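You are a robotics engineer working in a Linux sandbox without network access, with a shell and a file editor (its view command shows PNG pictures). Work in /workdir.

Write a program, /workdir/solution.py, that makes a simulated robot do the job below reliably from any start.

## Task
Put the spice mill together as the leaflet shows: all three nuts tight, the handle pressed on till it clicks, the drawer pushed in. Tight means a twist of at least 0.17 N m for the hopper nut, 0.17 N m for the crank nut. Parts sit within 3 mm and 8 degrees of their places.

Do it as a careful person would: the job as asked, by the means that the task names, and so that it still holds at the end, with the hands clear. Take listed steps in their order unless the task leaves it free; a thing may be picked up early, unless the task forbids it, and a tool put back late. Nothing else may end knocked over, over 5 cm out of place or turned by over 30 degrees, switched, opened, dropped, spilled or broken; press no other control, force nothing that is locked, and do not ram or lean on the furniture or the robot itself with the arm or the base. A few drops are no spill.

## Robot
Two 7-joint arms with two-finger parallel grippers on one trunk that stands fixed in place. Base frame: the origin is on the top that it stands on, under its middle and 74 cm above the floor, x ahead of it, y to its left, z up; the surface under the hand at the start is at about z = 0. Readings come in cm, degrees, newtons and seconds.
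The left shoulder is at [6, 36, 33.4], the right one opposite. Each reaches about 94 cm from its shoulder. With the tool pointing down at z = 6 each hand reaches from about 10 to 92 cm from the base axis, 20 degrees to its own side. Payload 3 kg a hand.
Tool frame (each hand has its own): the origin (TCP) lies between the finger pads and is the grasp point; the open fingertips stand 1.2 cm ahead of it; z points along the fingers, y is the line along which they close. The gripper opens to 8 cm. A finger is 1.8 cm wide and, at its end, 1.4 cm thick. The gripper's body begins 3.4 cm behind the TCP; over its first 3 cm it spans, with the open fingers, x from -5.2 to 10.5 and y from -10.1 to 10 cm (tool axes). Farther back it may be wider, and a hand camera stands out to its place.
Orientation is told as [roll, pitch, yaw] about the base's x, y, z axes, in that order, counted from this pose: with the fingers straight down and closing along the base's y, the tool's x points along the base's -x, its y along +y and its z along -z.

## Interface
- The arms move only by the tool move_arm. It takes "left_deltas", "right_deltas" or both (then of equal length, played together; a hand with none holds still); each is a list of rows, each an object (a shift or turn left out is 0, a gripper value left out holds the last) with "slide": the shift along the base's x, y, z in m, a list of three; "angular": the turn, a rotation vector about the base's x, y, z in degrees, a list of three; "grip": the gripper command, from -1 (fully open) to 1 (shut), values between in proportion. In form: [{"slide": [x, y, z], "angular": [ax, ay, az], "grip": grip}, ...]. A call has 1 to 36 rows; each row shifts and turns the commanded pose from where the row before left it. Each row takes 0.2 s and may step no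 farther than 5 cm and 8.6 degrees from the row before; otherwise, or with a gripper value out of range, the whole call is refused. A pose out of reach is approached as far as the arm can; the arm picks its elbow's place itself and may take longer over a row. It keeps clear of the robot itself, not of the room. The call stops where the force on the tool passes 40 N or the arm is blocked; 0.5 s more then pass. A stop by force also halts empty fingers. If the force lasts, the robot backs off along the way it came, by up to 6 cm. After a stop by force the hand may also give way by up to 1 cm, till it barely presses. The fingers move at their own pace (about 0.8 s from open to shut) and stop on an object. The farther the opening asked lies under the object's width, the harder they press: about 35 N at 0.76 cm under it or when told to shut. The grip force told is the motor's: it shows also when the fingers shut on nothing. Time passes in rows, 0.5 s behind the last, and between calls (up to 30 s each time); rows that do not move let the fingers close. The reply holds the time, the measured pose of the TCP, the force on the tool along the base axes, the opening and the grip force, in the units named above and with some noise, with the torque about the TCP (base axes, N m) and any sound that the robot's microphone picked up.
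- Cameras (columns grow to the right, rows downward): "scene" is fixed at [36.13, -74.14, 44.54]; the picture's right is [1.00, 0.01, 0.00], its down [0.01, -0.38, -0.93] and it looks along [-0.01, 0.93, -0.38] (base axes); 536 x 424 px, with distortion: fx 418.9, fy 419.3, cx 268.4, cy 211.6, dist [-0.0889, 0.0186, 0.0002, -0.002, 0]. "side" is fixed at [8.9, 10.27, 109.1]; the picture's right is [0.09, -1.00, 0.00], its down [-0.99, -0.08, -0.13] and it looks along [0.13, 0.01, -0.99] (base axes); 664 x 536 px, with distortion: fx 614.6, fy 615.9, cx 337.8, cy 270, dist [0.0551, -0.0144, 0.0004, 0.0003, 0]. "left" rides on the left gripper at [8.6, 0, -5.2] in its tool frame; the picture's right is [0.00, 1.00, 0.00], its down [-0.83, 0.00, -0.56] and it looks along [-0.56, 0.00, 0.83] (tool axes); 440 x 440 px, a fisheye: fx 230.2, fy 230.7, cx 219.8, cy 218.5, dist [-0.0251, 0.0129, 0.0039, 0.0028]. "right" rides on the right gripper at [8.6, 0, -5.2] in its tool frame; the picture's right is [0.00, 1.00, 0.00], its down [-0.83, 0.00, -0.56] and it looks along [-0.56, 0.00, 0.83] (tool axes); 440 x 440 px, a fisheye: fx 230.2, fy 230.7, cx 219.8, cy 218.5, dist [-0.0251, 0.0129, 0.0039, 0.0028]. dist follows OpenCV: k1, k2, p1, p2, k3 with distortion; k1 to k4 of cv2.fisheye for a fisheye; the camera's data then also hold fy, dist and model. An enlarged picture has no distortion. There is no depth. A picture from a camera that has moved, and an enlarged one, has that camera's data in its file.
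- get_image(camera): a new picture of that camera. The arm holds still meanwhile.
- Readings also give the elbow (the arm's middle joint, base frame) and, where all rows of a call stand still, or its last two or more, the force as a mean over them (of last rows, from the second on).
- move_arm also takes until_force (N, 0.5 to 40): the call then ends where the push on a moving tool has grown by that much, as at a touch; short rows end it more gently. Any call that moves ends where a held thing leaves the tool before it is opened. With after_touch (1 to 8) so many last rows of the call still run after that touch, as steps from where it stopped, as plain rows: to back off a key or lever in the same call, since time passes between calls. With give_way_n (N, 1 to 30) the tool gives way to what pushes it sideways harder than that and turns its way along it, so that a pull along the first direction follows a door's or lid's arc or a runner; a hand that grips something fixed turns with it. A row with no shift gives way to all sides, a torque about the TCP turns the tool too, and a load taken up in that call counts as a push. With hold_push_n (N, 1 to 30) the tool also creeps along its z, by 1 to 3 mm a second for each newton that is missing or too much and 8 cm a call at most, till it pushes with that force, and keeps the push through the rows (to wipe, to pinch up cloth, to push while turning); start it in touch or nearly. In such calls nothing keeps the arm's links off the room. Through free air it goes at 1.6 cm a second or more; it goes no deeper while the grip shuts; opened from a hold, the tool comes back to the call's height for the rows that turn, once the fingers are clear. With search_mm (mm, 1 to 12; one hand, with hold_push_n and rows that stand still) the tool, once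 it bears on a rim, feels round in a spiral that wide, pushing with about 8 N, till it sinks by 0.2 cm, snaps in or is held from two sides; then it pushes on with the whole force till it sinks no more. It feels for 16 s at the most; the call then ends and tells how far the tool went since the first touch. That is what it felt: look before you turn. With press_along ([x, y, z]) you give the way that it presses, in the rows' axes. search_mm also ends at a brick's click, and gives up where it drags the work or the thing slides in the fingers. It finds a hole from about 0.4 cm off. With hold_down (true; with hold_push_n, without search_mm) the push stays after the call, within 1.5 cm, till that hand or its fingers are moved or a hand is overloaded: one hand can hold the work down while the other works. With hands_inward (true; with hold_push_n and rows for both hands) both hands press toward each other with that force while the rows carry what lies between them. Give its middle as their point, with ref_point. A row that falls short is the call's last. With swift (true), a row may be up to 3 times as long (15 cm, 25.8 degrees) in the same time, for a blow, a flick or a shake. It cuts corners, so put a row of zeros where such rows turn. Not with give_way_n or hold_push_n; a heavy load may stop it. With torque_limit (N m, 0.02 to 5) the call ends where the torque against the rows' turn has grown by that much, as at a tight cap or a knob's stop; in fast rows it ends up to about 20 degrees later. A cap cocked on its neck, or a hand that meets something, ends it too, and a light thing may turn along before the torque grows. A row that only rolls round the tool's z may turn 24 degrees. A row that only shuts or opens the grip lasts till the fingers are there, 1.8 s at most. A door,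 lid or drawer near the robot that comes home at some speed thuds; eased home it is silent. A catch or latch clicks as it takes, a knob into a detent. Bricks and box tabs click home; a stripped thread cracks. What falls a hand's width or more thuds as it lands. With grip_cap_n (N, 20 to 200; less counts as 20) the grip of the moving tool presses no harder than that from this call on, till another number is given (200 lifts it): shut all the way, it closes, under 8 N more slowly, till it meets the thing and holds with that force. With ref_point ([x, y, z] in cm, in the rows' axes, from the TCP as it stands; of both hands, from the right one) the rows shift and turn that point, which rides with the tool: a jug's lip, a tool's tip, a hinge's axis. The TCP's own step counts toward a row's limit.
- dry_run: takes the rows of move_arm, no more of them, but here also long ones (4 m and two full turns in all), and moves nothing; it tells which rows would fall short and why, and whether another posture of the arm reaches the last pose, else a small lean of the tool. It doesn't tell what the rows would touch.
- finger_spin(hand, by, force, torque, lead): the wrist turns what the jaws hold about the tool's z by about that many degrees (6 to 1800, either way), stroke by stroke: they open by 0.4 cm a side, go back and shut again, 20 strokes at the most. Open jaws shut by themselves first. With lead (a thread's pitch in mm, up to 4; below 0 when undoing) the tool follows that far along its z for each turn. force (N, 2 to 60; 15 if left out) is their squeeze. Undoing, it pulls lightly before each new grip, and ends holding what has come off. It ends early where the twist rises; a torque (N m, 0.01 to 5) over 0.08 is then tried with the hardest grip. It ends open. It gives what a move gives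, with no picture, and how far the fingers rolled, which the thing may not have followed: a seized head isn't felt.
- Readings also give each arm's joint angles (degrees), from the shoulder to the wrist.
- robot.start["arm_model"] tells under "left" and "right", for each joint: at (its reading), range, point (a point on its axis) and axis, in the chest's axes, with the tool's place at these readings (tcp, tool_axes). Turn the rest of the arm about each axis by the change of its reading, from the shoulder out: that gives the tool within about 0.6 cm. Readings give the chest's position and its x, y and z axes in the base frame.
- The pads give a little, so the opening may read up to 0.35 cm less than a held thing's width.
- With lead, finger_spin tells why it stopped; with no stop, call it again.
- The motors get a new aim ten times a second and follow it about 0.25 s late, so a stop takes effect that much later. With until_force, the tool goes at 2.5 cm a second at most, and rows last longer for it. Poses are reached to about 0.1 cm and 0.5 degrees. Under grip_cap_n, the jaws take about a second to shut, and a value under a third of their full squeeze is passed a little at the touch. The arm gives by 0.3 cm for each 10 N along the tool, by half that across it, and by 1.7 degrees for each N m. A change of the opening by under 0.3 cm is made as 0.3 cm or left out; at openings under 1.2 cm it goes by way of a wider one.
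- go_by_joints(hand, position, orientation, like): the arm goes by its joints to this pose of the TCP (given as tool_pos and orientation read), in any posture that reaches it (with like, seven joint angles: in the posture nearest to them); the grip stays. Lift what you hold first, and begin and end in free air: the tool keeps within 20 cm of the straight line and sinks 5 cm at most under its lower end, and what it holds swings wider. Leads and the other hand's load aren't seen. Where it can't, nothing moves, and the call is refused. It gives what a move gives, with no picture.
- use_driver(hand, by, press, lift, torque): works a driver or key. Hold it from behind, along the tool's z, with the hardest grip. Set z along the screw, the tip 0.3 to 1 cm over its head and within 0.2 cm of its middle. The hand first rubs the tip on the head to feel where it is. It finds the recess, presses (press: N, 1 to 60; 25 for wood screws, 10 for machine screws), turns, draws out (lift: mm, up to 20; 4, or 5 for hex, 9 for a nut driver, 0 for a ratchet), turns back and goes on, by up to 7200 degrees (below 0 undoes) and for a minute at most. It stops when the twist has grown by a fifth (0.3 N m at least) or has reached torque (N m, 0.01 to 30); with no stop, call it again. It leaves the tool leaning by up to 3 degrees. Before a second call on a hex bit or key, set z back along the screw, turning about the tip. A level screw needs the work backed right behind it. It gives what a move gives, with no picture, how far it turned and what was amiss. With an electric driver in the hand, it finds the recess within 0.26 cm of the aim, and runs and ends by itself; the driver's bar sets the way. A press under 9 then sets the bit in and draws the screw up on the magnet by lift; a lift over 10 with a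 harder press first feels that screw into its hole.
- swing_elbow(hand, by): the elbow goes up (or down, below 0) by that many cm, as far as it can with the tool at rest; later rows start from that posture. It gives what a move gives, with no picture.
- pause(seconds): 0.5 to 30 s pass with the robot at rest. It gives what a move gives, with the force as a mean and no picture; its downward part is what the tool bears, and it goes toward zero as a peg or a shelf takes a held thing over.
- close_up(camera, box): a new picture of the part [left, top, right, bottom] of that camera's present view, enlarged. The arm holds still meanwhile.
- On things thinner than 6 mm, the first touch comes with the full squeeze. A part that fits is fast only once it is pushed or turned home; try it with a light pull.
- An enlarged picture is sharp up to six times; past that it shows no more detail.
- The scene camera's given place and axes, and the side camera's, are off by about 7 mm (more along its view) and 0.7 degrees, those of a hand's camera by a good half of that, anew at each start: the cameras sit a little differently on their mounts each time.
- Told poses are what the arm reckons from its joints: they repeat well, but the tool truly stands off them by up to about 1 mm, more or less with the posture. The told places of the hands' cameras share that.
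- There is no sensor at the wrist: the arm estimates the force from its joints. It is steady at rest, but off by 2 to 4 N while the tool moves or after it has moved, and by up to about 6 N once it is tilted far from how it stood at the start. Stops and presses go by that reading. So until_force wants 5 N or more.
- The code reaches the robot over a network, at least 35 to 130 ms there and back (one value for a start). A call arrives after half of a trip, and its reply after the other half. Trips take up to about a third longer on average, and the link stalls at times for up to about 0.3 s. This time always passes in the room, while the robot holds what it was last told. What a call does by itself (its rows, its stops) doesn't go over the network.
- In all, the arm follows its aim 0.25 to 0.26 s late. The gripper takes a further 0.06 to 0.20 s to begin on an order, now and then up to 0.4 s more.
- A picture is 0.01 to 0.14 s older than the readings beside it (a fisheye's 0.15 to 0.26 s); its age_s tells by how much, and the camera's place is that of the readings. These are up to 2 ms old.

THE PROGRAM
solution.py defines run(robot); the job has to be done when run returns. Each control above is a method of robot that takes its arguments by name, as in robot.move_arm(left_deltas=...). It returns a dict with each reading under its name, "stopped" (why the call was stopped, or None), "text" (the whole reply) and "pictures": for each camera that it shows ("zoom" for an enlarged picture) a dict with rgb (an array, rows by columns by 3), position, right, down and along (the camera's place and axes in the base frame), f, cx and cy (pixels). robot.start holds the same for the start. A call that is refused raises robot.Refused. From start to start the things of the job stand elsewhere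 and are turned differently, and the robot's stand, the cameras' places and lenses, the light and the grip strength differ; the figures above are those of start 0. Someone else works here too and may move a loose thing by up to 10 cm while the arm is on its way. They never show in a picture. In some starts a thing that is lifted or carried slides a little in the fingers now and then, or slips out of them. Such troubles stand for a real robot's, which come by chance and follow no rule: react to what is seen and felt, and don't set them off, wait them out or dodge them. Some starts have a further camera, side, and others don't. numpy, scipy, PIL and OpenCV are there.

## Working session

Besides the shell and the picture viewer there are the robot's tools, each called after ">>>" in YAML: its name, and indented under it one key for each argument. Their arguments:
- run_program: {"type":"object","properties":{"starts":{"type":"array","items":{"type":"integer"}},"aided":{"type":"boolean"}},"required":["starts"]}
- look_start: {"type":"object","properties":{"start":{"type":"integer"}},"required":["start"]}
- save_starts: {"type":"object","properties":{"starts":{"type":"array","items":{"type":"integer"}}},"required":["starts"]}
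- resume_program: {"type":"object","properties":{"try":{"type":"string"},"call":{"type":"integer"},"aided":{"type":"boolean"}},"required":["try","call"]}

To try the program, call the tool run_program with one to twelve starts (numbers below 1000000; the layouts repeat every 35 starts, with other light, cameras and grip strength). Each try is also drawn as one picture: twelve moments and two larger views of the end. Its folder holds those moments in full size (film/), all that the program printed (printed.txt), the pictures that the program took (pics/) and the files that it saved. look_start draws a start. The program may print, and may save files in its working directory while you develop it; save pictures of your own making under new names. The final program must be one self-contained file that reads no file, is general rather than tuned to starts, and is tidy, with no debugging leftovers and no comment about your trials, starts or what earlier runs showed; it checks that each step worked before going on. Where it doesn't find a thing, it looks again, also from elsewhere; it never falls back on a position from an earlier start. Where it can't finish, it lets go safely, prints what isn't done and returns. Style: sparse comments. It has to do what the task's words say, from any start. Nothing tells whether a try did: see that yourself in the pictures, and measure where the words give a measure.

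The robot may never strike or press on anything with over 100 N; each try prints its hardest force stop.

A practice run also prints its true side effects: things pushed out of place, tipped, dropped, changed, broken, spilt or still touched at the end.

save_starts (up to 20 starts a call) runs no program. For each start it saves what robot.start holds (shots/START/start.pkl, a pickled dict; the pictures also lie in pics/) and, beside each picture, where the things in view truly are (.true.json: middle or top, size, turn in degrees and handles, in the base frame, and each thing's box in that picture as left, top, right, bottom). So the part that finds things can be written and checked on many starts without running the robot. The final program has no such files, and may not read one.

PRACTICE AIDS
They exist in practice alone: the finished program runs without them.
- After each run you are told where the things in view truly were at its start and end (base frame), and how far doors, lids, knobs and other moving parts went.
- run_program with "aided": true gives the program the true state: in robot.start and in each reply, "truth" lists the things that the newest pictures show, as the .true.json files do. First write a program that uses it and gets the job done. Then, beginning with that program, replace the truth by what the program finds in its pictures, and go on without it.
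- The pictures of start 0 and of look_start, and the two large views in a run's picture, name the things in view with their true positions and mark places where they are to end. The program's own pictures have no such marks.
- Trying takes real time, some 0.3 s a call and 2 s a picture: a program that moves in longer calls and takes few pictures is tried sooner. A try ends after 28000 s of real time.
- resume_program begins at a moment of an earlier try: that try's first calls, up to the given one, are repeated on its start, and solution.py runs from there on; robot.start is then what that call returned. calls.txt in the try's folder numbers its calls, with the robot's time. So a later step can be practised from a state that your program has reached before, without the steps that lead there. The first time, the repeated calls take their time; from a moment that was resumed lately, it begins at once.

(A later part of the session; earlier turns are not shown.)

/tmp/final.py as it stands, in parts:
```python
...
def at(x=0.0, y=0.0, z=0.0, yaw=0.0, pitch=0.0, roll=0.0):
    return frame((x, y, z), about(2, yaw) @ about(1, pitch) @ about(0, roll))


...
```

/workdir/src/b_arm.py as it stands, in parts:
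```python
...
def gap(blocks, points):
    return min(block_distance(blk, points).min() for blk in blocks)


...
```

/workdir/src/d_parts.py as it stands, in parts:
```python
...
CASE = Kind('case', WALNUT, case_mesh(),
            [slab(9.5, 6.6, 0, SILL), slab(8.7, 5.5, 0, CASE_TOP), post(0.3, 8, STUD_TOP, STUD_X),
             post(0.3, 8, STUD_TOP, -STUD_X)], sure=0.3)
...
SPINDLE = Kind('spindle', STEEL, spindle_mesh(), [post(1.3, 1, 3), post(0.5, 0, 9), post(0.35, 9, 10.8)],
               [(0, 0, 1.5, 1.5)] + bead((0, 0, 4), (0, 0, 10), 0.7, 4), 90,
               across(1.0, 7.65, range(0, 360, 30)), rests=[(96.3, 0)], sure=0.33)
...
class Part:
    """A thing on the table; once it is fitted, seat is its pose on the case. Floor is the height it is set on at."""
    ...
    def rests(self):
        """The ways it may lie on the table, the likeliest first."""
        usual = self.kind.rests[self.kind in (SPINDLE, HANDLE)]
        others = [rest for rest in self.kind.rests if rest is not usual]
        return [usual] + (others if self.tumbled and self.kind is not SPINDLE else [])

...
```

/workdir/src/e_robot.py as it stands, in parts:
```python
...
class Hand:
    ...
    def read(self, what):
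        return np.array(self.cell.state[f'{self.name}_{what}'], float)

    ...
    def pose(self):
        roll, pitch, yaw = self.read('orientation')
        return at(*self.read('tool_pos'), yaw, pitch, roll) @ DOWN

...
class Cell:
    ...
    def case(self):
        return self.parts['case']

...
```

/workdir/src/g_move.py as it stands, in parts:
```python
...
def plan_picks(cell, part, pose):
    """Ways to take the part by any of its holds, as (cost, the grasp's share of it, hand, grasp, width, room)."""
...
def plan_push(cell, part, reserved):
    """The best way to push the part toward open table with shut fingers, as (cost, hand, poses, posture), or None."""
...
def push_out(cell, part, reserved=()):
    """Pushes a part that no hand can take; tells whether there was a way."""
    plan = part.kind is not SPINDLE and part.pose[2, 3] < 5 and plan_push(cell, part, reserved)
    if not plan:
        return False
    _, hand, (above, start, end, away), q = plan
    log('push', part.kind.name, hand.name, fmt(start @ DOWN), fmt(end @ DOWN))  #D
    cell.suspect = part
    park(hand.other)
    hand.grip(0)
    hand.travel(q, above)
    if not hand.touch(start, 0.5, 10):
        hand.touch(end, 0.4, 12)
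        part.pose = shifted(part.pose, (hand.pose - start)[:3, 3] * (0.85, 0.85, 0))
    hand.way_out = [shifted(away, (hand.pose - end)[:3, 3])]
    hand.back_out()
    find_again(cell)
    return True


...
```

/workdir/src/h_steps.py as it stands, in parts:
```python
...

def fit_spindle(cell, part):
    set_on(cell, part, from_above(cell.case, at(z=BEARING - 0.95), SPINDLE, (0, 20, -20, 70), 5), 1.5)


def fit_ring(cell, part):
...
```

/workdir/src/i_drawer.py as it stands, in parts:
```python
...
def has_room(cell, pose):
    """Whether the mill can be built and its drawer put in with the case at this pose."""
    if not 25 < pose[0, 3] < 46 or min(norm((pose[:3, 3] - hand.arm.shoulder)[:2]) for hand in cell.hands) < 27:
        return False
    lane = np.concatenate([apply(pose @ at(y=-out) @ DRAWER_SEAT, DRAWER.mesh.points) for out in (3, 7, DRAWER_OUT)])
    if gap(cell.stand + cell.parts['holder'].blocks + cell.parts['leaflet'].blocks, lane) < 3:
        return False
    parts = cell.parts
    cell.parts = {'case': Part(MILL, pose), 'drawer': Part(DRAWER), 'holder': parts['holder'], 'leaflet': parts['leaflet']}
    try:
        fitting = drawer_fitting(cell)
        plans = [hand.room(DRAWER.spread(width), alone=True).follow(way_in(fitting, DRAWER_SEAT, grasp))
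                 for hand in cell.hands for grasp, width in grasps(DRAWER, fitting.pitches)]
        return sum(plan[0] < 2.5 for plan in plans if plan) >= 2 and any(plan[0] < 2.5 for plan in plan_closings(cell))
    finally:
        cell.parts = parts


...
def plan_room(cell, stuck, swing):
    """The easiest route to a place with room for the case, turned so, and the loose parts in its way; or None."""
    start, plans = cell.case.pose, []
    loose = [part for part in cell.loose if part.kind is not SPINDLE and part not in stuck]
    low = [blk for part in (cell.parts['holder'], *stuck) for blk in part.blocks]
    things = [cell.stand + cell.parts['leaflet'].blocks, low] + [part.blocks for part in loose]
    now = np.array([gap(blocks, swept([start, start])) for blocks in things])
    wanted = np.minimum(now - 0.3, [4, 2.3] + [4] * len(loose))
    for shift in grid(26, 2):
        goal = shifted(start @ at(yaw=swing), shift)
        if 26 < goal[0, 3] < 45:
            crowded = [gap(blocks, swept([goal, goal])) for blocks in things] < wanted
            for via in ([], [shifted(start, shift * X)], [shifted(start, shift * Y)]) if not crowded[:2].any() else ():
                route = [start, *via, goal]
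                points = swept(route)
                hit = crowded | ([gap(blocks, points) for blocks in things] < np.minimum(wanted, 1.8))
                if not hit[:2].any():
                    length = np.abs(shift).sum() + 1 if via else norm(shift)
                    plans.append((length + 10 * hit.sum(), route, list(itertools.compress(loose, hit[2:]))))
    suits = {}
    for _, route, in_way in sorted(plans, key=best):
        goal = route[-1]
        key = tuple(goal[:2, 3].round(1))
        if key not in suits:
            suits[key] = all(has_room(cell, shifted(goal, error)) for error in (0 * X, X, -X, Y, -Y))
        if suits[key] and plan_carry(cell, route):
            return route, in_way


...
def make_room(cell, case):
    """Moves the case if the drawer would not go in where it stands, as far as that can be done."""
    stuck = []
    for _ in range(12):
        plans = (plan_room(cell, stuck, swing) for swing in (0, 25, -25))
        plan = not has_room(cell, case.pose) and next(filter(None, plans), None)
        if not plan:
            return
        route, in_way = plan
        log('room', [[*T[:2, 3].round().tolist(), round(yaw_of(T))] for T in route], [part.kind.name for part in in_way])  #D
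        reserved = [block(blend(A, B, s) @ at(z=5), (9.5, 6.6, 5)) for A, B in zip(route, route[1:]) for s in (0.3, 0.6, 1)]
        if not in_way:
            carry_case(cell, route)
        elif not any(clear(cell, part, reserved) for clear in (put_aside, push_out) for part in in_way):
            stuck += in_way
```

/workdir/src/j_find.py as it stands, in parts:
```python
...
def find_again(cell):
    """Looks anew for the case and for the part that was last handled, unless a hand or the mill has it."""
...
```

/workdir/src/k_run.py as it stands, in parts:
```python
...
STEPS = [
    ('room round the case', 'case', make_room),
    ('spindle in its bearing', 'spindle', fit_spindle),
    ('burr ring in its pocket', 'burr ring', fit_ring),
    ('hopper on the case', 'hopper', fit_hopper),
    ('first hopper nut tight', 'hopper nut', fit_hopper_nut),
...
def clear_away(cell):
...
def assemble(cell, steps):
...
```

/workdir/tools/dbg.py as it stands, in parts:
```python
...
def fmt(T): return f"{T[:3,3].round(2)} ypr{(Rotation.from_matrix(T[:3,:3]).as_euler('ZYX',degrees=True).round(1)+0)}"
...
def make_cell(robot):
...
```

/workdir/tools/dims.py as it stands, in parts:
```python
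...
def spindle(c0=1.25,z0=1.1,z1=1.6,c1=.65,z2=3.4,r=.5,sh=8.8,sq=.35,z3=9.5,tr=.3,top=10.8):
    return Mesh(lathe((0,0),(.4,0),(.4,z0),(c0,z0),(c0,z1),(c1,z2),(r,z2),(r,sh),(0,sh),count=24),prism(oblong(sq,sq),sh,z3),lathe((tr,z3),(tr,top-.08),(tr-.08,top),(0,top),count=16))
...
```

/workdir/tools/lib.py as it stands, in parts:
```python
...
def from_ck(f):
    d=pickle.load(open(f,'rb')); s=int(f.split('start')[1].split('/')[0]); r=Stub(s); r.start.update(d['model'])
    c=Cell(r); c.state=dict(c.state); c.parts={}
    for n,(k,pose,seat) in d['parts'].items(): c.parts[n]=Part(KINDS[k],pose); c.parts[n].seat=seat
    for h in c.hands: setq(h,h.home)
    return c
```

>>> run_program:
  starts: [253,255]

```text
start 253: the program ran to its end; ended at 1608 s after 1163 calls; force stops 4, the hardest at 40 N; side effects: none; picture: runs/074_start253/film.png
truly, at the start (base frame, cm): spice mill case middle [34.3, 8.5, 5.3], turned -82.0 degrees; burr spindle middle [28.1, 28.6, 6.2], turned -91.0 degrees; burr ring middle [30.6, 50.7, 1.2], turned -39.0 degrees; mill hopper middle [13.7, 5.1, 2.3], turned 86.0 degrees; spindle collar middle [46.8, 20.7, 0.6], turned -117.0 degrees; mill crank middle [54.1, -27.7, 1.2], turned 158.0 degrees; mill drawer middle [31.4, -19.6, 1.9], turned 159.0 degrees; hopper nut middle [3.5, -7.3, 0.7], turned -80.0 degrees; hopper nut middle [19.8, -7.6, 0.7], turned 24.0 degrees; crank nut middle [21.5, -13.9, 1.0], turned 51.0 degrees; crank handle middle [42.8, -17.7, 1.3], turned 79.0 degrees; mill leaflet middle [61.3, 2.9, 13.3], turned -93.0 degrees; spindle holder middle [28.1, 28.6, 0.9], turned -91.0 degrees
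truly, at the end (base frame, cm): spice mill case middle [33.7, 8.2, 5.3], turned -87.0 degrees; burr spindle middle [33.7, 8.2, 10.8], turned -93.0 degrees; burr ring middle [33.8, 8.3, 8.2], turned -87.0 degrees; mill hopper middle [33.7, 8.3, 10.9], turned 93.0 degrees; spindle collar middle [33.7, 8.2, 13.7], turned 90.0 degrees; mill crank middle [34.0, 4.6, 15.5], turned -87.0 degrees; mill drawer middle [31.6, 8.0, 2.9], turned -87.0 degrees; hopper nut middle [33.3, 15.4, 9.7], turned 66.0 degrees; hopper nut middle [34.2, 1.1, 9.7], turned -12.0 degrees; crank nut middle [33.7, 8.2, 16.1], turned -101.0 degrees; crank handle middle [34.2, 1.0, 16.9], turned -82.0 degrees
the spice mill is together

start 255: the program ran to its end; ended at 531 s after 331 calls; force stops 0; side effects: none; picture: runs/074_start255/film.png
truly, at the start (base frame, cm): spice mill case middle [40.3, -1.8, 5.3], turned 6.0 degrees; burr spindle middle [48.2, 26.9, 6.2], turned -90.0 degrees; burr ring middle [38.1, 15.1, 1.2], turned -43.0 degrees; mill hopper middle [20.8, 24.3, 2.3], turned 73.0 degrees; spindle collar middle [34.3, 41.7, 0.6], turned -74.0 degrees; mill crank middle [24.7, 2.2, 1.2], turned 109.0 degrees; mill drawer middle [37.3, -23.0, 1.9], turned -21.0 degrees; hopper nut middle [25.5, -7.4, 0.7], turned 21.0 degrees; hopper nut middle [39.7, -33.8, 0.7], turned -103.0 degrees; crank nut middle [11.2, 6.6, 1.0], turned 74.0 degrees; crank handle middle [22.8, -23.7, 1.3], turned -70.0 degrees; mill leaflet middle [64.2, 9.0, 13.3], turned -89.0 degrees; spindle holder middle [48.2, 26.9, 0.9], turned -90.0 degrees
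truly, at the end (base frame, cm): spice mill case middle [40.3, -1.8, 5.3], turned 6.0 degrees; burr spindle middle [39.3, 6.7, 0.9], turned -81.0 degrees; burr ring middle [45.8, 44.1, 1.2], turned 1.0 degrees; mill hopper middle [20.8, 24.3, 2.3], turned 73.0 degrees; spindle collar middle [34.3, 41.7, 0.6], turned -74.0 degrees; mill crank middle [47.8, -44.1, 1.2], turned 0.0 degrees; mill drawer middle [37.3, -23.0, 1.9], turned -21.0 degrees; hopper nut middle [25.5, -7.4, 0.7], turned 21.0 degrees; hopper nut middle [39.7, -33.8, 0.7], turned -103.0 degrees; crank nut middle [11.2, 6.6, 1.0], turned 74.0 degrees; crank handle middle [22.8, -23.7, 1.3], turned -70.0 degrees
trying again: the spindle slipped out of the fingers
trying again: the crank is not where it was
trying again: no way to take the spindle
trying again: no way to take the spindle
trying again: no way to take the spindle
trying again: no way to take the spindle
trying again: no way to take the spindle
trying again: no way to take the spindle
trying again: no way to take the spindle
trying again: no way to take the spindle
trying again: no way to take the spindle
trying again: no way to take the spindle
stopping: too many tries
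not done: spindle in its bearing, burr ring in its pocket, hopper on the case, first hopper nut tight, second hopper nut tight, collar on the spindle, crank on the square, crank nut tight, crank along the case, handle pressed on, crank still along the case, drawer pushed in, crank left along the case
```

```bash
cd /workdir; grep -v "head pan" runs/074_start255/log.txt | cut -c1-220 | sed -n 1,90p; echo; grep -v "head pan" runs/074_start253/log.txt | grep -n -E "STEP|FAILED|squeeze|says|shift|CRASH" | cut -c1-260
```

```text
[7s #6] found leaflet 0.8 0.8 None 0  [55.  9.]
[14s #11] found case 0.84 0.6 True [1.   0.86 0.95]  [39. -2.]
[33s #23] calibrated left [ 0.122  0.282  0.735 -0.473  0.224 -0.052  0.881  0.494  0.056] 0.84
[52s #36] calibrated right [-0.075 -0.119  0.253  0.247 -0.058  0.017  0.015  0.068 -0.018] 0.85
[58s #40] sight case 0.75 [40.3  -1.89 -0.02] ypr[6. 0. 0.] moved [ 0.   -0.08 -0.02] ypr[0.1 0.  0. ]
[58s #41] front -0.12
[64s #46] found hopper 0.75 0.8 True [1.  0.6 1. ]  [21. 25.]
[64s #47] found drawer 0.68 0.65 True [1.   0.94 1.  ]  [ 36. -26.]
[64s #48] found holder 0.64 0.77 True [1.   0.92 1.  ]  [48. 27.]
[64s #49] found hopper nut 0.69 0.79 True [1.   0.91 1.  ]  [ 40. -34.]
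[64s #50] found hopper nut 0.68 0.79 True [1.   0.89 1.  ]  [25. -7.]
[64s #51] found crank nut 0.64 0.78 True [1.   0.76 1.  ]  [11.  7.]
[64s #52] found burr ring 0.61 0.65 True [1.   0.92 1.  ]  [38. 15.]
[64s #53] found handle 0.45 0.7 True [1.   0.96 1.  ]  [ 22. -22.]
[64s #54] found crank 0.72 0.61 True [1. 1. 1.]  [26. -1.]
[94s #72] found spindle 0.56 0.56 False [0.02 0.66 1.  ]  [48. 27.]
[94s #73] found collar 0.58 0.82 True [1.   0.94 1.  ]  [34. 42.]
[94s #73] SURVEY []
[96s #74] CHECKPOINT cal
[96s #74] STEP room round the case
[97s #75] CHECKPOINT 1
[97s #75] STEP spindle in its bearing
[97s #75] fit plan spindle left 0.44 1.0 [ 0.1  -0.06  7.98] ypr[-30.  20.   0.]
[103s #79] sight spindle 0.54 [48.22 26.88  0.8 ] ypr[-0.8  0.   0. ] moved [ 0.04 -0.05  0.  ] ypr[-0.2  0.   0. ]
[110s #84] gripped pos[48.35, 26.81, 8.81] o[-0.4, 20.2, -31.2] F[-0.6, 1.3, -1.1] M[-0.25, 0.06, -0.01] w0.96 g44.1
[113s #87] inspect spindle 0.68 change [-0.    0.03 -0.04] ypr[0. 0. 0.] 
[114s #88] go_by_joints says ['heard: thud', 'stopped (left hand): the held thing left the tool; the commanded pose is now the measured one']
[114s #88] WIDTH 0.96 0.0
[114s #88] FAILED the spindle slipped out of the fingers
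[120s #95] found case 0.74 0.81 True [0.99 0.95 1.  ]  [40. -2.]
[127s #100] found holder 0.75 0.63 True [1. 1. 1.]  [48. 27.]
[130s #103] sight spindle 0.17 [44.72  6.02 13.41] ypr[ 9.2  7.7 -6.1] moved [-0.59 -0.23  0.35] ypr[ 4.3  9.6 -6.8]
[134s #107] found spindle 0.58 0.55 True [1. 1. 1.]  [45.  8.]
[134s #107] shift burr ring left 0.21 [38.09 15.21  2.7 ] ypr[-73.3   0.    0. ] [46. 44.  0.] ypr[60.  0.  0.]
[149s #111] sight burr ring 0.63 [38.12 14.97 -0.  ] ypr[16.6  0.   0. ] moved [-0.04 -0.24 -0.  ] ypr[-0.1  0.   0. ]
[158s #118] gripped pos[38.07, 14.94, 2.69] o[-0.1, 0.0, -73.3] F[-0.8, 0.8, -1.5] M[-0.49, 0.11, 0.03] w4.18 g44.2
[160s #121] inspect burr ring 0.66 change [-0.17 -0.01  0.01] ypr[0. 0. 0.] 
[164s #124] inspect burr ring 0.62 change [ 0.02 -0.02 -0.  ] ypr[0.1 0.6 0.2] 
[169s #127] move_arm says ["stopped in row 5 (left hand): the force on the tool changed by as much as was asked; the commanded pose now lies on the row's line, as far along as the tool got"]
[169s #127] put pos[45.88, 44.03, 2.72] o[0.1, -0.8, -29.5] F[-0.6, -0.1, -0.5] M[-0.19, -0.05, 0.08] w4.18 g44.2
[171s #129] shift crank right 0.9 [25.31  0.64  1.7 ] ypr[110.7  40.    0. ] [ 44.89 -45.8    0.  ] ypr[30.  0.  0.]
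[187s #136] sight crank 0.01 [25.86 -1.26  0.  ] ypr[121.4   0.    0. ] moved [-0.14  0.16  0.  ] ypr[10.8  0.   0. ]
[187s #136] FAILED the crank is not where it was
[202s #148] found case 0.75 0.81 True [0.99 0.94 1.  ]  [40. -2.]
[207s #152] found crank 0.74 0.53 True [1. 1. 1.]  [28.  5.]
[207s #152] shift crank right 0.46 [27.36  6.7   1.54] ypr[96.2 10.   0. ] [ 44.41 -44.     0.  ] ypr[0. 0. 0.]
[227s #159] sight crank 0.82 [27.49  5.17 -0.  ] ypr[95.8  0.   0. ] moved [ 0.13  0.03 -0.  ] ypr[-0.3  0.   0. ]
[234s #163] gripped pos[27.31, 6.84, 1.51] o[0.0, 9.9, 95.7] F[-0.5, 1.8, 1.6] M[-0.07, 0.02, -0.12] w1.74 g44.1
[236s #166] inspect crank 0.77 change [ 0.1  -0.02  0.01] ypr[0. 0. 0.] 
[241s #170] inspect crank 0.68 change [-0.09  0.09 -0.03] ypr[0. 0. 0.] 
[246s #173] put pos[46.05, -44.07, 1.51] o[0.2, 10.0, 0.1] F[-2.4, -0.2, 4.1] M[0.09, 0.04, -0.18] w1.74 g44.0
[248s #175] squeeze 0.4
[248s #175] squeeze 0.8
[248s #175] squeeze 1.2000000000000002
[248s #175] FAILED no way to take the spindle
[263s #184] found case 0.74 0.8 True [0.99 0.95 1.  ]  [40. -2.]
[271s #190] found crank 0.49 0.58 True [1. 1. 1.]  [ 44. -44.]
[271s #190] FAILED no way to take the spindle
[290s #200] found case 0.76 0.8 True [0.99 0.95 1.  ]  [40. -2.]
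[297s #205] found crank 0.45 0.55 True [1. 1. 1.]  [ 44. -44.]
[297s #205] FAILED no way to take the spindle
[315s #215] found case 0.76 0.8 True [0.99 0.95 1.  ]  [40. -2.]
[324s #221] found crank 0.41 0.53 True [1. 1. 1.]  [ 44. -44.]
[324s #221] FAILED no way to take the spindle
[343s #231] found case 0.74 0.8 True [0.99 0.94 1.  ]  [40. -2.]
[351s #237] found crank 0.38 0.46 True [1. 1. 1.]  [ 44. -44.]
[351s #238] found crank 0.35 0.26 True [0.7 1.  1. ]  [ 65. -12.]
[362s #242] found crank 0.72 0.65 True [1. 1. 1.]  [ 44. -44.]
[362s #242] FAILED no way to take the spindle
[383s #252] found case 0.76 0.81 True [0.99 0.95 1.  ]  [40. -2.]
[392s #258] found crank 0.44 0.25 True [0.74 1.   1.  ]  [ 65. -11.]
[392s #259] found crank 0.36 0.52 True [1. 1. 1.]  [ 51. -44.]
[392s #259] FAILED no way to take the spindle
[412s #269] found case 0.76 0.81 True [0.99 0.95 1.  ]  [40. -2.]
[420s #275] found crank 0.37 0.26 True [0.69 1.   1.  ]  [ 65. -12.]
[431s #279] found crank 0.73 0.65 True [1. 1. 1.]  [ 44. -44.]
[431s #279] FAILED no way to take the spindle
[452s #289] found case 0.77 0.79 True [0.99 0.94 1.  ]  [40. -2.]
[460s #294] found crank 0.47 0.54 True [1. 1. 1.]  [ 44. -44.]
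[460s #294] FAILED no way to take the spindle
[480s #304] found case 0.76 0.81 True [0.99 0.94 1.  ]  [40. -2.]
[489s #310] found crank 0.45 0.56 True [1. 1. 1.]  [ 44. -44.]
[489s #310] FAILED no way to take the spindle
[508s #320] found case 0.75 0.81 True [0.99 0.94 1.  ]  [40. -2.]
[516s #326] found crank 0.45 0.6 True [1. 1. 1.]  [ 44. -44.]
[516s #326] FAILED no way to take the spindle
[516s #326] CRASH Traceback (most recent call last):
  File "solution.py", line 2596, in run
    assemble(cell, steps)
    ~~~~~~~~^^^^^^^^^^^^^

20:[91s #71] STEP room round the case
22:[93s #72] STEP spindle in its bearing
37:[137s #110] STEP burr ring in its pocket
52:[174s #141] STEP hopper on the case
63:[223s #177] move_arm says ["stopped in row 24 (right hand): the force on the tool changed by as much as was asked; the commanded pose now lies on the row's line, as far along as the tool got"]
67:[228s #182] STEP first hopper nut tight
79:[263s #215] move_arm says ["stopped in row 8 (right hand): the force on the tool changed by as much as was asked; the commanded pose now lies on the row's line, as far along as the tool got"]
114:[475s #346] move_arm says ['stopped in row 3 (right hand): the force on the tool passed its limit at 40 N (the readings are from after the stop); the commanded pose is now the measured one']
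116:[512s #375] move_arm says ['stopped in row 10 (right hand): the force on the tool passed its limit at 40 N (the readings are from after the stop); the commanded pose is now the measured one']
118:[524s #386] move_arm says ['stopped in row 4 (right hand): the force on the tool passed its limit at 40 N (the readings are from after the stop); the commanded pose is now the measured one']
120:[541s #402] move_arm says ['stopped in row 4 (right hand): the force on the tool passed its limit at 40 N (the readings are from after the stop); the commanded pose is now the measured one']
124:[545s #408] STEP second hopper nut tight
125:[545s #408] shift hopper nut left 5.45 [ 3.7  -7.48  1.66] ypr[-44.2  50.    0. ] [ 42. -36.   0.] ypr[120.   0.   0.]
142:[634s #471] move_arm says ["stopped in row 8 (right hand): the force on the tool changed by as much as was asked; the commanded pose now lies on the row's line, as far along as the tool got"]
187:[959s #700] STEP collar on the spindle
202:[1003s #738] STEP crank on the square
215:[1046s #775] move_arm says ["stopped in row 15 (right hand): the force on the tool changed by as much as was asked; the commanded pose now lies on the row's line, as far along as the tool got"]
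219:[1058s #782] STEP crank nut tight
231:[1088s #810] move_arm says ["stopped in row 6 (left hand): the force on the tool changed by as much as was asked; the commanded pose now lies on the row's line, as far along as the tool got"]
234:[1093s #812] move_arm says ['the left tool went since the first touch: [-0.12, -0.17, -0.51]', 'stopped in row 6 (left hand): it sank and bears again, or is held from two sides; the commanded pose is now the measured one']
283:[1434s #1038] STEP crank along the case
287:[1454s #1049] STEP handle pressed on
300:[1492s #1080] move_arm says ['heard: snap']
304:[1497s #1085] STEP crank still along the case
307:[1509s #1092] STEP drawer pushed in
321:[1581s #1143] move_arm says ["stopped in row 5 (right hand): the force on the tool changed by as much as was asked; the commanded pose now lies on the row's line, as far along as the tool got"]
326:[1596s #1153] STEP crank left along the case
```

View /workdir/runs/074_start255/film.png

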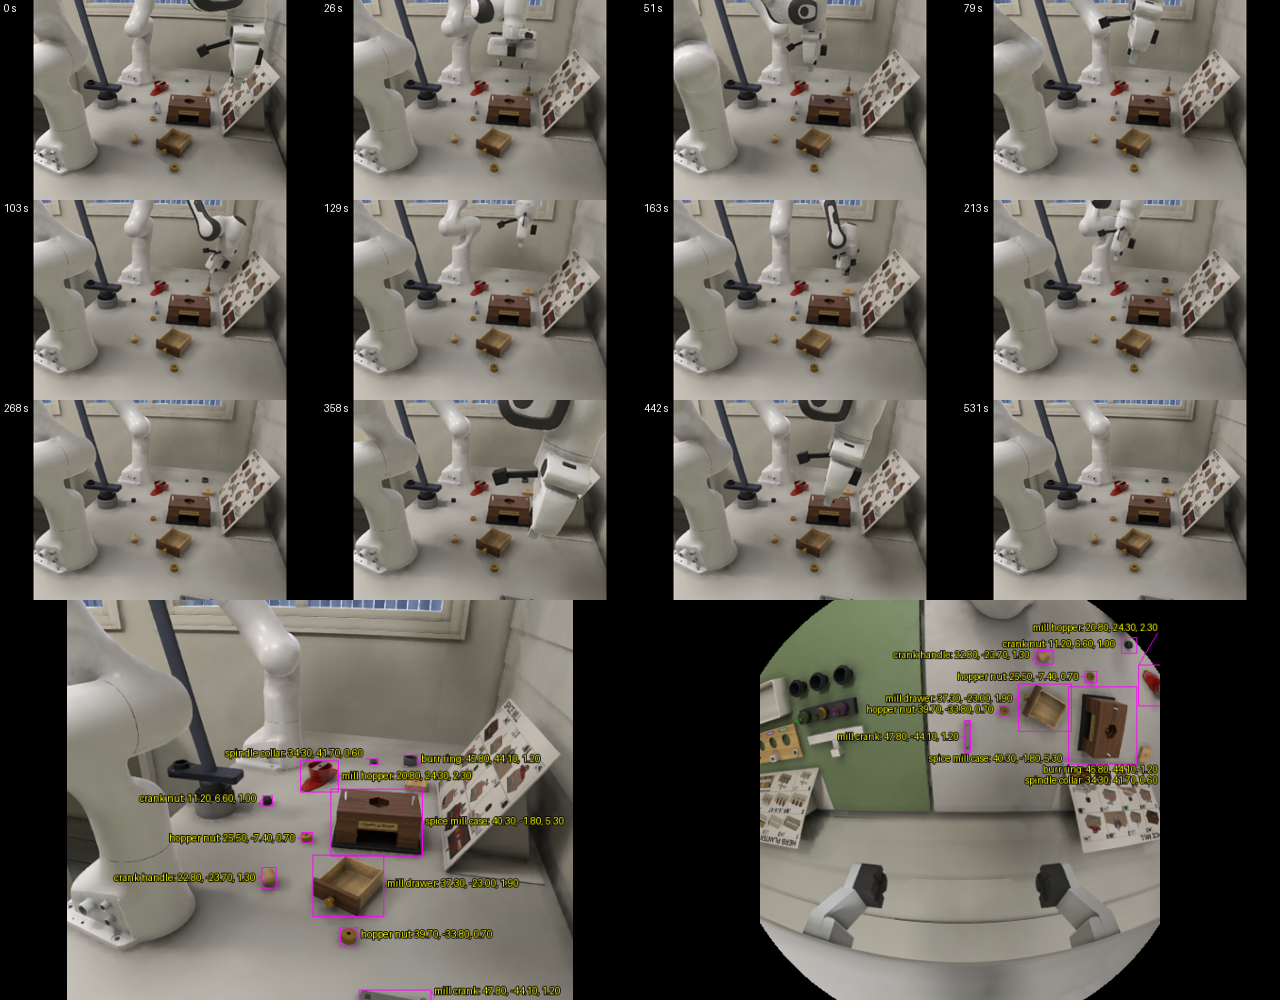

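```bash
cd /workdir; python3 - <<'E'
p='src/g_move.py'; s=open(p).read()
s=s.replace('''    plan = part.kind is not SPINDLE and part.pose[2, 3] < 5 and plan_push(cell, part, reserved)
''','''    in_holder = part.kind is SPINDLE and part.pose[2, 2] > 0.9
    plan = not in_holder and part.pose[2, 3] < 5 and plan_push(cell, part, reserved)
''')
open(p,'w').write(s)
E
sed -n 86,96p runs/074_start255/calls.txt | cut -c1-150; cat tools/build.py; grep -n -A22 "def make_cell" tools/dbg.py
cat > tools/x_6.py <<'E'
def run(robot):
    cell=make_cell(robot); steps=STEPS[1:3]
    cell.suspect=cell.parts['spindle']
    try:
        find_again(cell)
        assemble(cell,steps)
    except Failed as why: print(f'stopping: {why}')
    clear_away(cell)
    print('not done:',[t for t,_,_ in steps])
E
python3 tools/build.py tools/x_6.py runs/074_start255/ck_1.pkl
```

```text
86 112.7 s pause
87 112.8 s close_up
88 114.3 s go_by_joints
89 115.1 s move_arm
90 115.9 s move_arm
91 116.9 s go_by_joints
92 118.7 s go_by_joints
93 119.8 s pause
94 119.8 s get_image
95 120.9 s close_up
96 123.8 s go_by_joints
import sys,glob,re
final='--final' in sys.argv
extra=[a for a in sys.argv[1:] if a.endswith('.py')]
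ck=[a for a in sys.argv[1:] if a.endswith('.pkl')]
def source(final=False,extra=()):
    s=''.join(open(f).read() for f in sorted(glob.glob('/workdir/src/*.py')))
    if final: s=''.join(l for l in s.splitlines(True) if not l.rstrip().endswith('#D'))
    else: s+=open('/workdir/tools/dbg.py').read()+''.join(open(f).read() for f in extra)
    return s.rstrip()+'\n'
if __name__=='__main__':
    s=source(final,extra)
    import json; s=s.replace('LAYOUTS=None','LAYOUTS='+repr({k:[{a:t[a] for a in('name','centre','yaw')} for t in v] for k,v in json.load(open('/workdir/truth_all.json')).items()}))
    if ck:
        import base64,pickle; b=open(ck[0],'rb').read(); s=s.replace('RESUME=None','RESUME='+repr(base64.b64encode(b))); s=s.replace('FIRST:',(re.findall(r'ck_(\d+)',ck[0]) or ['0'])[0]+':'); print('resume at call',pickle.loads(b)['ncalls'])
    compile(s,'solution.py','exec'); open('/workdir/solution.py','w').write(s); print(len(s.splitlines()),'lines')
69:def make_cell(robot):
70-    if RESUME is None:
71-        c=Cell(robot); c.model={k:robot.start[k] for k in('arm_model','chest position')}; return c
72-    import base64; d=pickle.loads(base64.b64decode(RESUME))
73-    robot.start.update(d['model']); robot.start['pictures']={}
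74-    c=Cell(robot); c.model=d['model']; c.ncalls=d['ncalls']
75-    for n,l in d['lenses'].items(): c.lenses[n]=mkview(l); c.lenses[n].size=l['size']
76-    for n,(k,pose,seat) in d['parts'].items(): c.parts[n]=Part(KINDS[k],pose); c.parts[n].seat=seat
77-    if c.parts['hopper'].seat is not None: c.case.mesh=MILL.mesh
78-    for p in c.parts.values():
79-        if p.kind in(NUT,CAP) and p.seat is not None: p.to_turn=0
80-    for h,(h.mount,h.home,held,h.grasp,h.span) in zip(c.hands,d['hands']): h.held=c.parts.get(held)
81-    return c
82-def layout_truth(robot):
83-    th=robot.start['truth']; th=th['things'] if isinstance(th,dict) else th
84-    def d(L): return sum(min(norm(np.array(t['centre'])-u['centre']) for u in L if u['name']==t['name']) for t in th if t['name'] in TRUE and 'holder' not in t['name'])
85-    k=min(LAYOUTS,key=lambda k:d(LAYOUTS[k])); log('layout',k,round(d(LAYOUTS[k]),1)); return LAYOUTS[k]
86-LAYOUTS=None
87-RESUME=None
88-def true_things(c):
89-    if not hasattr(c,'things'):
90-        c.things=layout_truth(c.robot) if 'truth' in c.robot.start and LAYOUTS else []
91-    return c.things
resume at call 75
2733 lines
```

>>> resume_program:
  try: "runs/074_start255"
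  call: 90

```text
start 255: the program ran to its end; ended at 827 s after 361 calls; force stops 0; side effects: none; picture: runs/075_start255/film.png
truly, at the start (base frame, cm): spice mill case middle [40.3, -1.8, 5.3], turned 6.0 degrees; burr spindle middle [48.2, 26.9, 6.2], turned -90.0 degrees; burr ring middle [38.1, 15.1, 1.2], turned -43.0 degrees; mill hopper middle [20.8, 24.3, 2.3], turned 73.0 degrees; spindle collar middle [34.3, 41.7, 0.6], turned -74.0 degrees; mill crank middle [24.7, 2.2, 1.2], turned 109.0 degrees; mill drawer middle [37.3, -23.0, 1.9], turned -21.0 degrees; hopper nut middle [25.5, -7.4, 0.7], turned 21.0 degrees; hopper nut middle [39.7, -33.8, 0.7], turned -103.0 degrees; crank nut middle [11.2, 6.6, 1.0], turned 74.0 degrees; crank handle middle [22.8, -23.7, 1.3], turned -70.0 degrees; mill leaflet middle [64.2, 9.0, 13.3], turned -89.0 degrees; spindle holder middle [48.2, 26.9, 0.9], turned -90.0 degrees
truly, at the end (base frame, cm): spice mill case middle [40.3, -1.8, 5.3], turned 6.0 degrees; burr spindle middle [43.7, 6.4, 0.9], turned -79.0 degrees; burr ring middle [45.8, 44.2, 1.2], turned 0.0 degrees; mill hopper middle [20.8, 24.3, 2.3], turned 73.0 degrees; spindle collar middle [34.3, 41.7, 0.6], turned -74.0 degrees; mill crank middle [47.9, -44.0, 1.2], turned 0.0 degrees; mill drawer middle [37.3, -23.0, 1.9], turned -21.0 degrees; hopper nut middle [25.5, -7.4, 0.7], turned 21.0 degrees; hopper nut middle [39.7, -33.8, 0.7], turned -103.0 degrees; crank nut middle [11.2, 6.6, 1.0], turned 74.0 degrees; crank handle middle [22.8, -23.7, 1.3], turned -70.0 degrees
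trying again: the crank is not where it was
trying again: no way to take the spindle
trying again: no way to take the spindle
trying again: no way to take the spindle
trying again: no way to take the spindle
trying again: no way to take the spindle
trying again: no way to take the spindle
trying again: no way to take the spindle
trying again: no way to take the spindle
trying again: no way to take the spindle
trying again: no way to take the spindle
trying again: no way to take the spindle
stopping: too many tries
not done: ['spindle in its bearing', 'burr ring in its pocket']
```

```bash
cd /workdir; grep -v "head pan" runs/075_start255/log.txt | cut -c1-220 | grep -E "spindle|push|squeeze" | head -50
```

```text
[125s #87] found spindle 0.05 0.05 False [0.   0.   0.99]  [48. 27.]
[125s #88] found spindle 0.53 0.75 True [0.93 1.   1.  ]  [45.  8.]
[125s #88] STEP spindle in its bearing
[238s #155] push spindle right [31.84  6.62  1.75] ypr[90. 25.  0.] [38.84  6.62  1.75] ypr[90. 25.  0.]
[290s #177] found spindle 0.58 0.41 False [0.54 0.89 1.  ]  [49.  7.]
[296s #181] found spindle 0.09 0.09 False [0.02 0.38 1.  ]  [49. 26.]
[296s #182] found spindle 0.52 0.54 True [0.91 1.   1.  ]  [49.  8.]
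[296s #182] squeeze 0.4
[296s #182] squeeze 0.8
[296s #182] squeeze 1.2000000000000002
[296s #182] FAILED no way to take the spindle
[345s #198] found spindle 0.05 0.05 False [0.48 0.49 1.  ]  [49. 28.]
[345s #199] found spindle 0.54 0.7 True [0.94 1.   1.  ]  [49.  8.]
[345s #199] FAILED no way to take the spindle
[386s #217] found spindle 0.04 0.04 False [0.39 0.43 1.  ]  [49. 27.]
[391s #221] found spindle 0.11 0.11 False [0.02 0.42 1.  ]  [49. 26.]
[411s #232] found spindle 0.17 0.17 False [0.02 0.46 1.  ]  [49. 27.]
[411s #233] found spindle 0.5 0.54 True [0.89 1.   1.  ]  [49.  8.]
[411s #233] FAILED no way to take the spindle
[450s #249] found spindle 0.05 0.05 False [0.41 0.49 1.  ]  [49. 28.]
[454s #253] found spindle 0.11 0.11 False [0.   0.43 1.  ]  [49. 27.]
[460s #257] found spindle 0.42 0.27 True [0.69 0.87 1.  ]  [49.  7.]
[460s #258] found spindle 0.41 0.28 True [0.69 0.87 1.  ]  [49.  7.]
[468s #263] found spindle 0.46 0.7 True [0.86 1.   1.  ]  [49.  8.]
[468s #263] FAILED no way to take the spindle
[504s #279] found spindle 0.04 0.04 False [0.39 0.43 1.  ]  [49. 27.]
[504s #280] found spindle 0.54 0.68 True [0.98 1.   1.  ]  [49.  8.]
[504s #280] FAILED no way to take the spindle
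[545s #298] found spindle 0.04 0.04 False [0.38 0.42 1.  ]  [49. 27.]
[545s #299] found spindle 0.55 0.38 True [1. 1. 1.]  [49.  8.]
[551s #303] found spindle 0.12 0.12 False [0.02 0.42 1.  ]  [49. 26.]
[571s #314] found spindle 0.17 0.17 False [0.02 0.44 1.  ]  [49. 27.]
[571s #315] found spindle 0.51 0.42 True [0.85 1.   1.  ]  [49.  8.]
[571s #316] found spindle 0.43 0.51 True [0.91 1.   1.  ]  [49.  8.]
[571s #316] FAILED no way to take the spindle
[609s #332] found spindle 0.05 0.05 False [0.36 0.42 1.  ]  [49. 27.]
[615s #336] found spindle 0.11 0.11 False [0.   0.43 1.  ]  [49. 27.]
[620s #340] found spindle 0.39 0.26 True [0.76 0.98 1.  ]  [52.  9.]
[628s #345] found spindle 0.49 0.7 True [0.87 1.   1.  ]  [49.  8.]
[628s #345] FAILED no way to take the spindle
[665s #361] found spindle 0.05 0.05 False [0.43 0.49 1.  ]  [49. 28.]
[665s #362] found spindle 0.58 0.68 True [0.99 1.   1.  ]  [49.  8.]
[665s #362] FAILED no way to take the spindle
[702s #380] found spindle 0.04 0.04 False [0.35 0.42 1.  ]  [49. 27.]
[707s #384] found spindle 0.09 0.09 False [0.   0.31 1.  ]  [48. 26.]
[726s #395] found spindle 0.17 0.17 False [0.02 0.44 1.  ]  [49. 27.]
[726s #396] found spindle 0.57 0.67 True [0.71 1.   1.  ]  [49.  8.]
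[726s #396] FAILED no way to take the spindle
[761s #412] found spindle 0.05 0.05 False [0.43 0.5  1.  ]  [49. 28.]
[761s #413] found spindle 0.52 0.68 True [0.99 1.   1.  ]  [49.  8.]
```

```bash
cd /workdir; python3 - <<'E'
p='src/i_drawer.py'; s=open(p).read()
s=s.replace('''    lane = np.concatenate(''','''    spindle = cell.parts['spindle']
    if spindle.pose[2, 2] < 0.9 and gap(Part(CASE, pose).blocks, spindle.points) < 10:
        return False
    lane = np.concatenate(''')
s=s.replace("    loose = [part for part in cell.loose if part.kind is not SPINDLE and part not in stuck]\n","    loose = [part for part in cell.loose if part not in stuck]\n")
s=s.replace('''    """Moves the case if the drawer would not go in where it stands, as far as that can be done."""
    stuck = []
''','''    """Moves the case if it has no room for the drawer or hems in a fallen spindle, as far as that can be done."""
    stuck = [cell.parts['spindle']]
''')
open(p,'w').write(s)
p='src/h_steps.py'; s=open(p).read()
s=s.replace('''def fit_spindle(cell, part):
''','''def fit_spindle(cell, part):
    if part in cell.known and part.pose[2, 2] < 0.9 and part.pose[2, 3] < 5 and not plan_picks(cell, part, part.pose):
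        make_room(cell, cell.case)
''')
open(p,'w').write(s)
E
cd tools; cat > /tmp/t.py <<'E'
from lib import *
import time, lib
c=from_ck('../runs/074_start255/ck_1.pkl')
part=c.parts['spindle']; part.tumbled=True
part.pose=at(39.3,6.7,0,189)@SPINDLE.rests[1]; print(fmt(part.pose))
t=time.time(); print(len(plan_picks(c,part,part.pose)),time.time()-t)
for sw in (0,25,-25):
    r=plan_room(c,[part],sw); print(r and ([fmt(T) for T in r[0]],[p.kind.name for p in r[1]]),time.time()-t)
    if r: break
c.case.pose=r[0][-1]
print(len(plan_picks(c,part,part.pose)),time.time()-t)
E
OMP_NUM_THREADS=1 PYTHONPATH=.:$PYTHONPATH python3 /tmp/t.py; cd ..; python3 tools/build.py tools/x_6.py runs/074_start255/ck_1.pkl
```

```text
[44.59  7.54  1.47] ypr[  9.   83.7 180. ]
0 0.5407564640045166
(['[40.3  -1.89 -0.02] ypr[6. 0. 0.]', '[ 40.3  -15.89  -0.02] ypr[6. 0. 0.]'], ['drawer']) 4.020829916000366
36 4.251700162887573
resume at call 75
2738 lines
```

>>> resume_program:
  try: "runs/074_start255"
  call: 90

```text
start 255: the program ran to its end; ended at 326 s after 157 calls; force stops 0; side effects: none; picture: runs/076_start255/film.png
truly, at the start (base frame, cm): spice mill case middle [40.3, -1.8, 5.3], turned 6.0 degrees; burr spindle middle [48.2, 26.9, 6.2], turned -90.0 degrees; burr ring middle [38.1, 15.1, 1.2], turned -43.0 degrees; mill hopper middle [20.8, 24.3, 2.3], turned 73.0 degrees; spindle collar middle [34.3, 41.7, 0.6], turned -74.0 degrees; mill crank middle [24.7, 2.2, 1.2], turned 109.0 degrees; mill drawer middle [37.3, -23.0, 1.9], turned -21.0 degrees; hopper nut middle [25.5, -7.4, 0.7], turned 21.0 degrees; hopper nut middle [39.7, -33.8, 0.7], turned -103.0 degrees; crank nut middle [11.2, 6.6, 1.0], turned 74.0 degrees; crank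 handle middle [22.8, -23.7, 1.3], turned -70.0 degrees; mill leaflet middle [64.2, 9.0, 13.3], turned -89.0 degrees; spindle holder middle [48.2, 26.9, 0.9], turned -90.0 degrees
truly, at the end (base frame, cm): spice mill case middle [40.3, -15.9, 5.3], turned 6.0 degrees; burr spindle middle [40.2, -15.9, 10.8], turned -162.0 degrees; burr ring middle [40.3, -15.9, 8.2], turned 6.0 degrees; mill hopper middle [20.8, 24.3, 2.3], turned 73.0 degrees; spindle collar middle [34.3, 41.7, 0.6], turned -74.0 degrees; mill crank middle [24.7, 2.2, 1.2], turned 109.0 degrees; mill drawer middle [47.9, -44.2, 1.9], turned -60.0 degrees; hopper nut middle [25.5, -7.4, 0.7], turned 21.0 degrees; hopper nut middle [39.7, -33.8, 0.7], turned -103.0 degrees; crank nut middle [11.2, 6.6, 1.0], turned 74.0 degrees; crank handle middle [22.8, -23.7, 1.3], turned -70.0 degrees
not done: []
```

```bash
cd /workdir; grep -v "head pan" runs/076_start255/log.txt | cut -c1-200 | grep -E "spindle|push|squeeze|room|carr|FAILED" | head -50
```

```text
[125s #87] found spindle 0.06 0.06 False [0.06 0.1  1.  ]  [49. 27.]
[125s #88] found spindle 0.52 0.76 True [0.93 1.   1.  ]  [44.  8.]
[125s #88] STEP spindle in its bearing
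[125s #88] room [[40.0, -2.0, 6], [40.0, -16.0, 6]] ['drawer']
[160s #109] room [[40.0, -2.0, 6], [40.0, -16.0, 6]] []
[185s #123] carry pos[40.17, -1.81, 8.39] o[-0.1, 0.1, -24.1] F[-0.3, 1.3, -22.0] M[-0.32, 0.08, -0.1] w1.45 g0.1
[193s #124] carry pos[40.32, -15.93, 8.49] o[-0.1, 0.0, -24.0] F[-0.5, 1.1, -21.5] M[-0.29, 0.09, -0.18] w1.45 g0.1
[194s #125] carried pos[40.27, -15.91, 8.34] o[-0.1, 0.0, -24.0] F[-1.4, 1.7, -9.9] M[0.23, 0.16, -0.17] w1.45 g0.0
[198s #129] shift spindle right 3.35 [36.76  6.18  1.68] ypr[-169.3   46.3    0. ] [48.15 26.92  0.8 ] ypr[90.  0.  0.]
[214s #136] sight spindle 0.57 [44.46  7.71  1.47] ypr[ 11.3  83.7 180. ] moved [-0.   -0.08  0.01] ypr[-0.1  0.  -0.6]
[224s #145] inspect spindle 0.79 change [-0.08  0.01  0.08] ypr[0. 0. 0.] 
[231s #150] inspect spindle 0.69 change [ 0.05 -0.04 -0.04] ypr[0. 0. 0.] 
[239s #155] fit plan spindle left 0.54 1.0 [ 0.   -0.12  7.98] ypr[-90.  20.   0.]
[251s #162] sight spindle 0.43 [48.26 26.92  0.8 ] ypr[90.3  0.   0. ] moved [ 0.   -0.11  0.  ] ypr[0.3 0.  0. ]
[259s #169] inspect spindle 0.43 change [-1.29 -0.08  3.38] ypr[0.  0.  0.2] 
[264s #174] inspect spindle 0.55 change [ 0.01 -0.   -0.03] ypr[0. 0. 0.] 
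[266s #178] inspect spindle 0.59 change [-0.    0.   -0.01] ypr[0. 0. 0.] 
[275s #186] offset spindle 0.56 [0.02 0.01 0.04] ypr[ 1.  -0.1 -0.1]
```

```bash
cd /workdir; cp -r src bak/src_076; python3 tools/build.py --final; awk 'length>120{print FILENAME":"FNR": "length}' solution.py | wc -l; awk 'length>120{print FNR": "length": "$0}' solution.py | cut -c1-170; python3 -m pyflakes solution.py 2>&1 | head; grep -n -E "\blog\(|dbg|DBG|tlog|ylog|watch\(|fmt\(|brief\(|truth|open\(" solution.py | grep -v "np.log" ; grep -n "#" solution.py | grep -v -- "-----"
```

```text
2540 lines
16
749: 124:     def __init__(self, name, tint, mesh, blocks, spheres=(), period=360, holds=(), spare=(), rests=(), play=1.6, sure=0.42):
1049: 122:         self.clicks += any('heard' in line and ('snap' in line or 'click' in line) for line in reply['text'].splitlines())
1135: 125:     spread, axes = (0.3, 0.3, 0.05 if kind is CASE else 0.15, 4 * rocks, 4 * perched, swing), about(2, heading(start[:3, 1]))
1136: 122:     score, pose = max((refine([view], part.mesh, T, spread, 0.2, screens, axes, kind.middle) for _, T in found), key=best)
1201: 121:         found = [search(view, mesh, [tool @ at(pitch=pitch) @ hand.grasp for pitch in pitches], shifts, 0.15, screens, 2)
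1590: 121:     movable = [other for other in cell.loose if other is not part and other.kind is not SPINDLE and len(other.tried) < 2]
1592: 121:     if not any(put_aside(cell, other, reserved) for away, other in neighbours if away < 12) and not push_out(cell, part):
1725: 125:     return go_to_any(cell, [at(*cell.case.pose[:2, 3], height, yaw) @ DOWN for yaw in sorted(range(-180, 180, 30), key=abs)])
1809: 121:         plans = [(hand, plan_strokes(hand.room(3.4, (nut,), alone=True), nut_centre(nut), swing)) for hand in cell.hands]
2101: 123:     cell.parts = {'case': Part(MILL, pose), 'drawer': Part(DRAWER), 'holder': parts['holder'], 'leaflet': parts['leaflet']}
2115: 123:                            for s in np.linspace(0, 1, int(norm((A - B)[:3, 3]) / 1.5 + norm(turn_between(A, B)) / 8) + 2)])
2195: 124:         reserved = [block(blend(A, B, s) @ at(z=5), (9.5, 6.6, 5)) for A, B in zip(route, route[1:]) for s in (0.3, 0.6, 1)]
2239: 123:         raised.floor, raised.screens = floor, self.screens + [(part.kind.mesh, part.pose) for part in (cell.case, *fitted)]
2254: 123:         free = self.view.inside(uv) & (norm(ground - self.eye) < 1.9 * self.eye[2]) & (block_distance(WORKTOP, ground) < 0)
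2291: 122:         return self.free[shape].mean() > 0.55 and like.mean() > kind.tint.share and (grey.mean() > 0.75 or self.floor > 0)
2401: 122:             return cell.place(case, case.pose @ at(yaw=180 * ((contrast < -0.4) != (pose[:3, 0] @ case.pose[:3, 0] > 0))))
python3.13: No module named pyflakes
110:# Spheres (x, y, z, radius) in the frame of each joint; the last frame is the tool's.
651:# Each part's frame has its origin on its axis, level with its foot. Fronts face -y.
766:# A colour against the table's: log ratios of red to green and of green to blue, the greatest brightness, and the
767:# share of a part that shows it at the least.
817:# Parts that look all but the same with one of their axes reversed. The washers' bores are countersunk from below.
941:        # Friction in the joints reads as a light push while the arm sets off.
1125:    # The handle's side is curved, so that it rocks when it lies.
1205:    # The drawer fits closely, and how it was taken is known better than a picture shows it.
1251:# How a part is fitted on a base: its seats there, the pitches of the grasp, and the offsets it passes on its way.
1593:        # In a narrow gap, the margin round the gripper's body is given up bit by bit.
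1840:    # The twist reads noisily and the crank nut's joint is soft, so it has to be felt over several strokes.
2047:    # Held a little low, the drawer's back end slides on the plinth, which is level with the opening's floor.
2173:    # Most of this rise goes into the arm's give under the weight.
```

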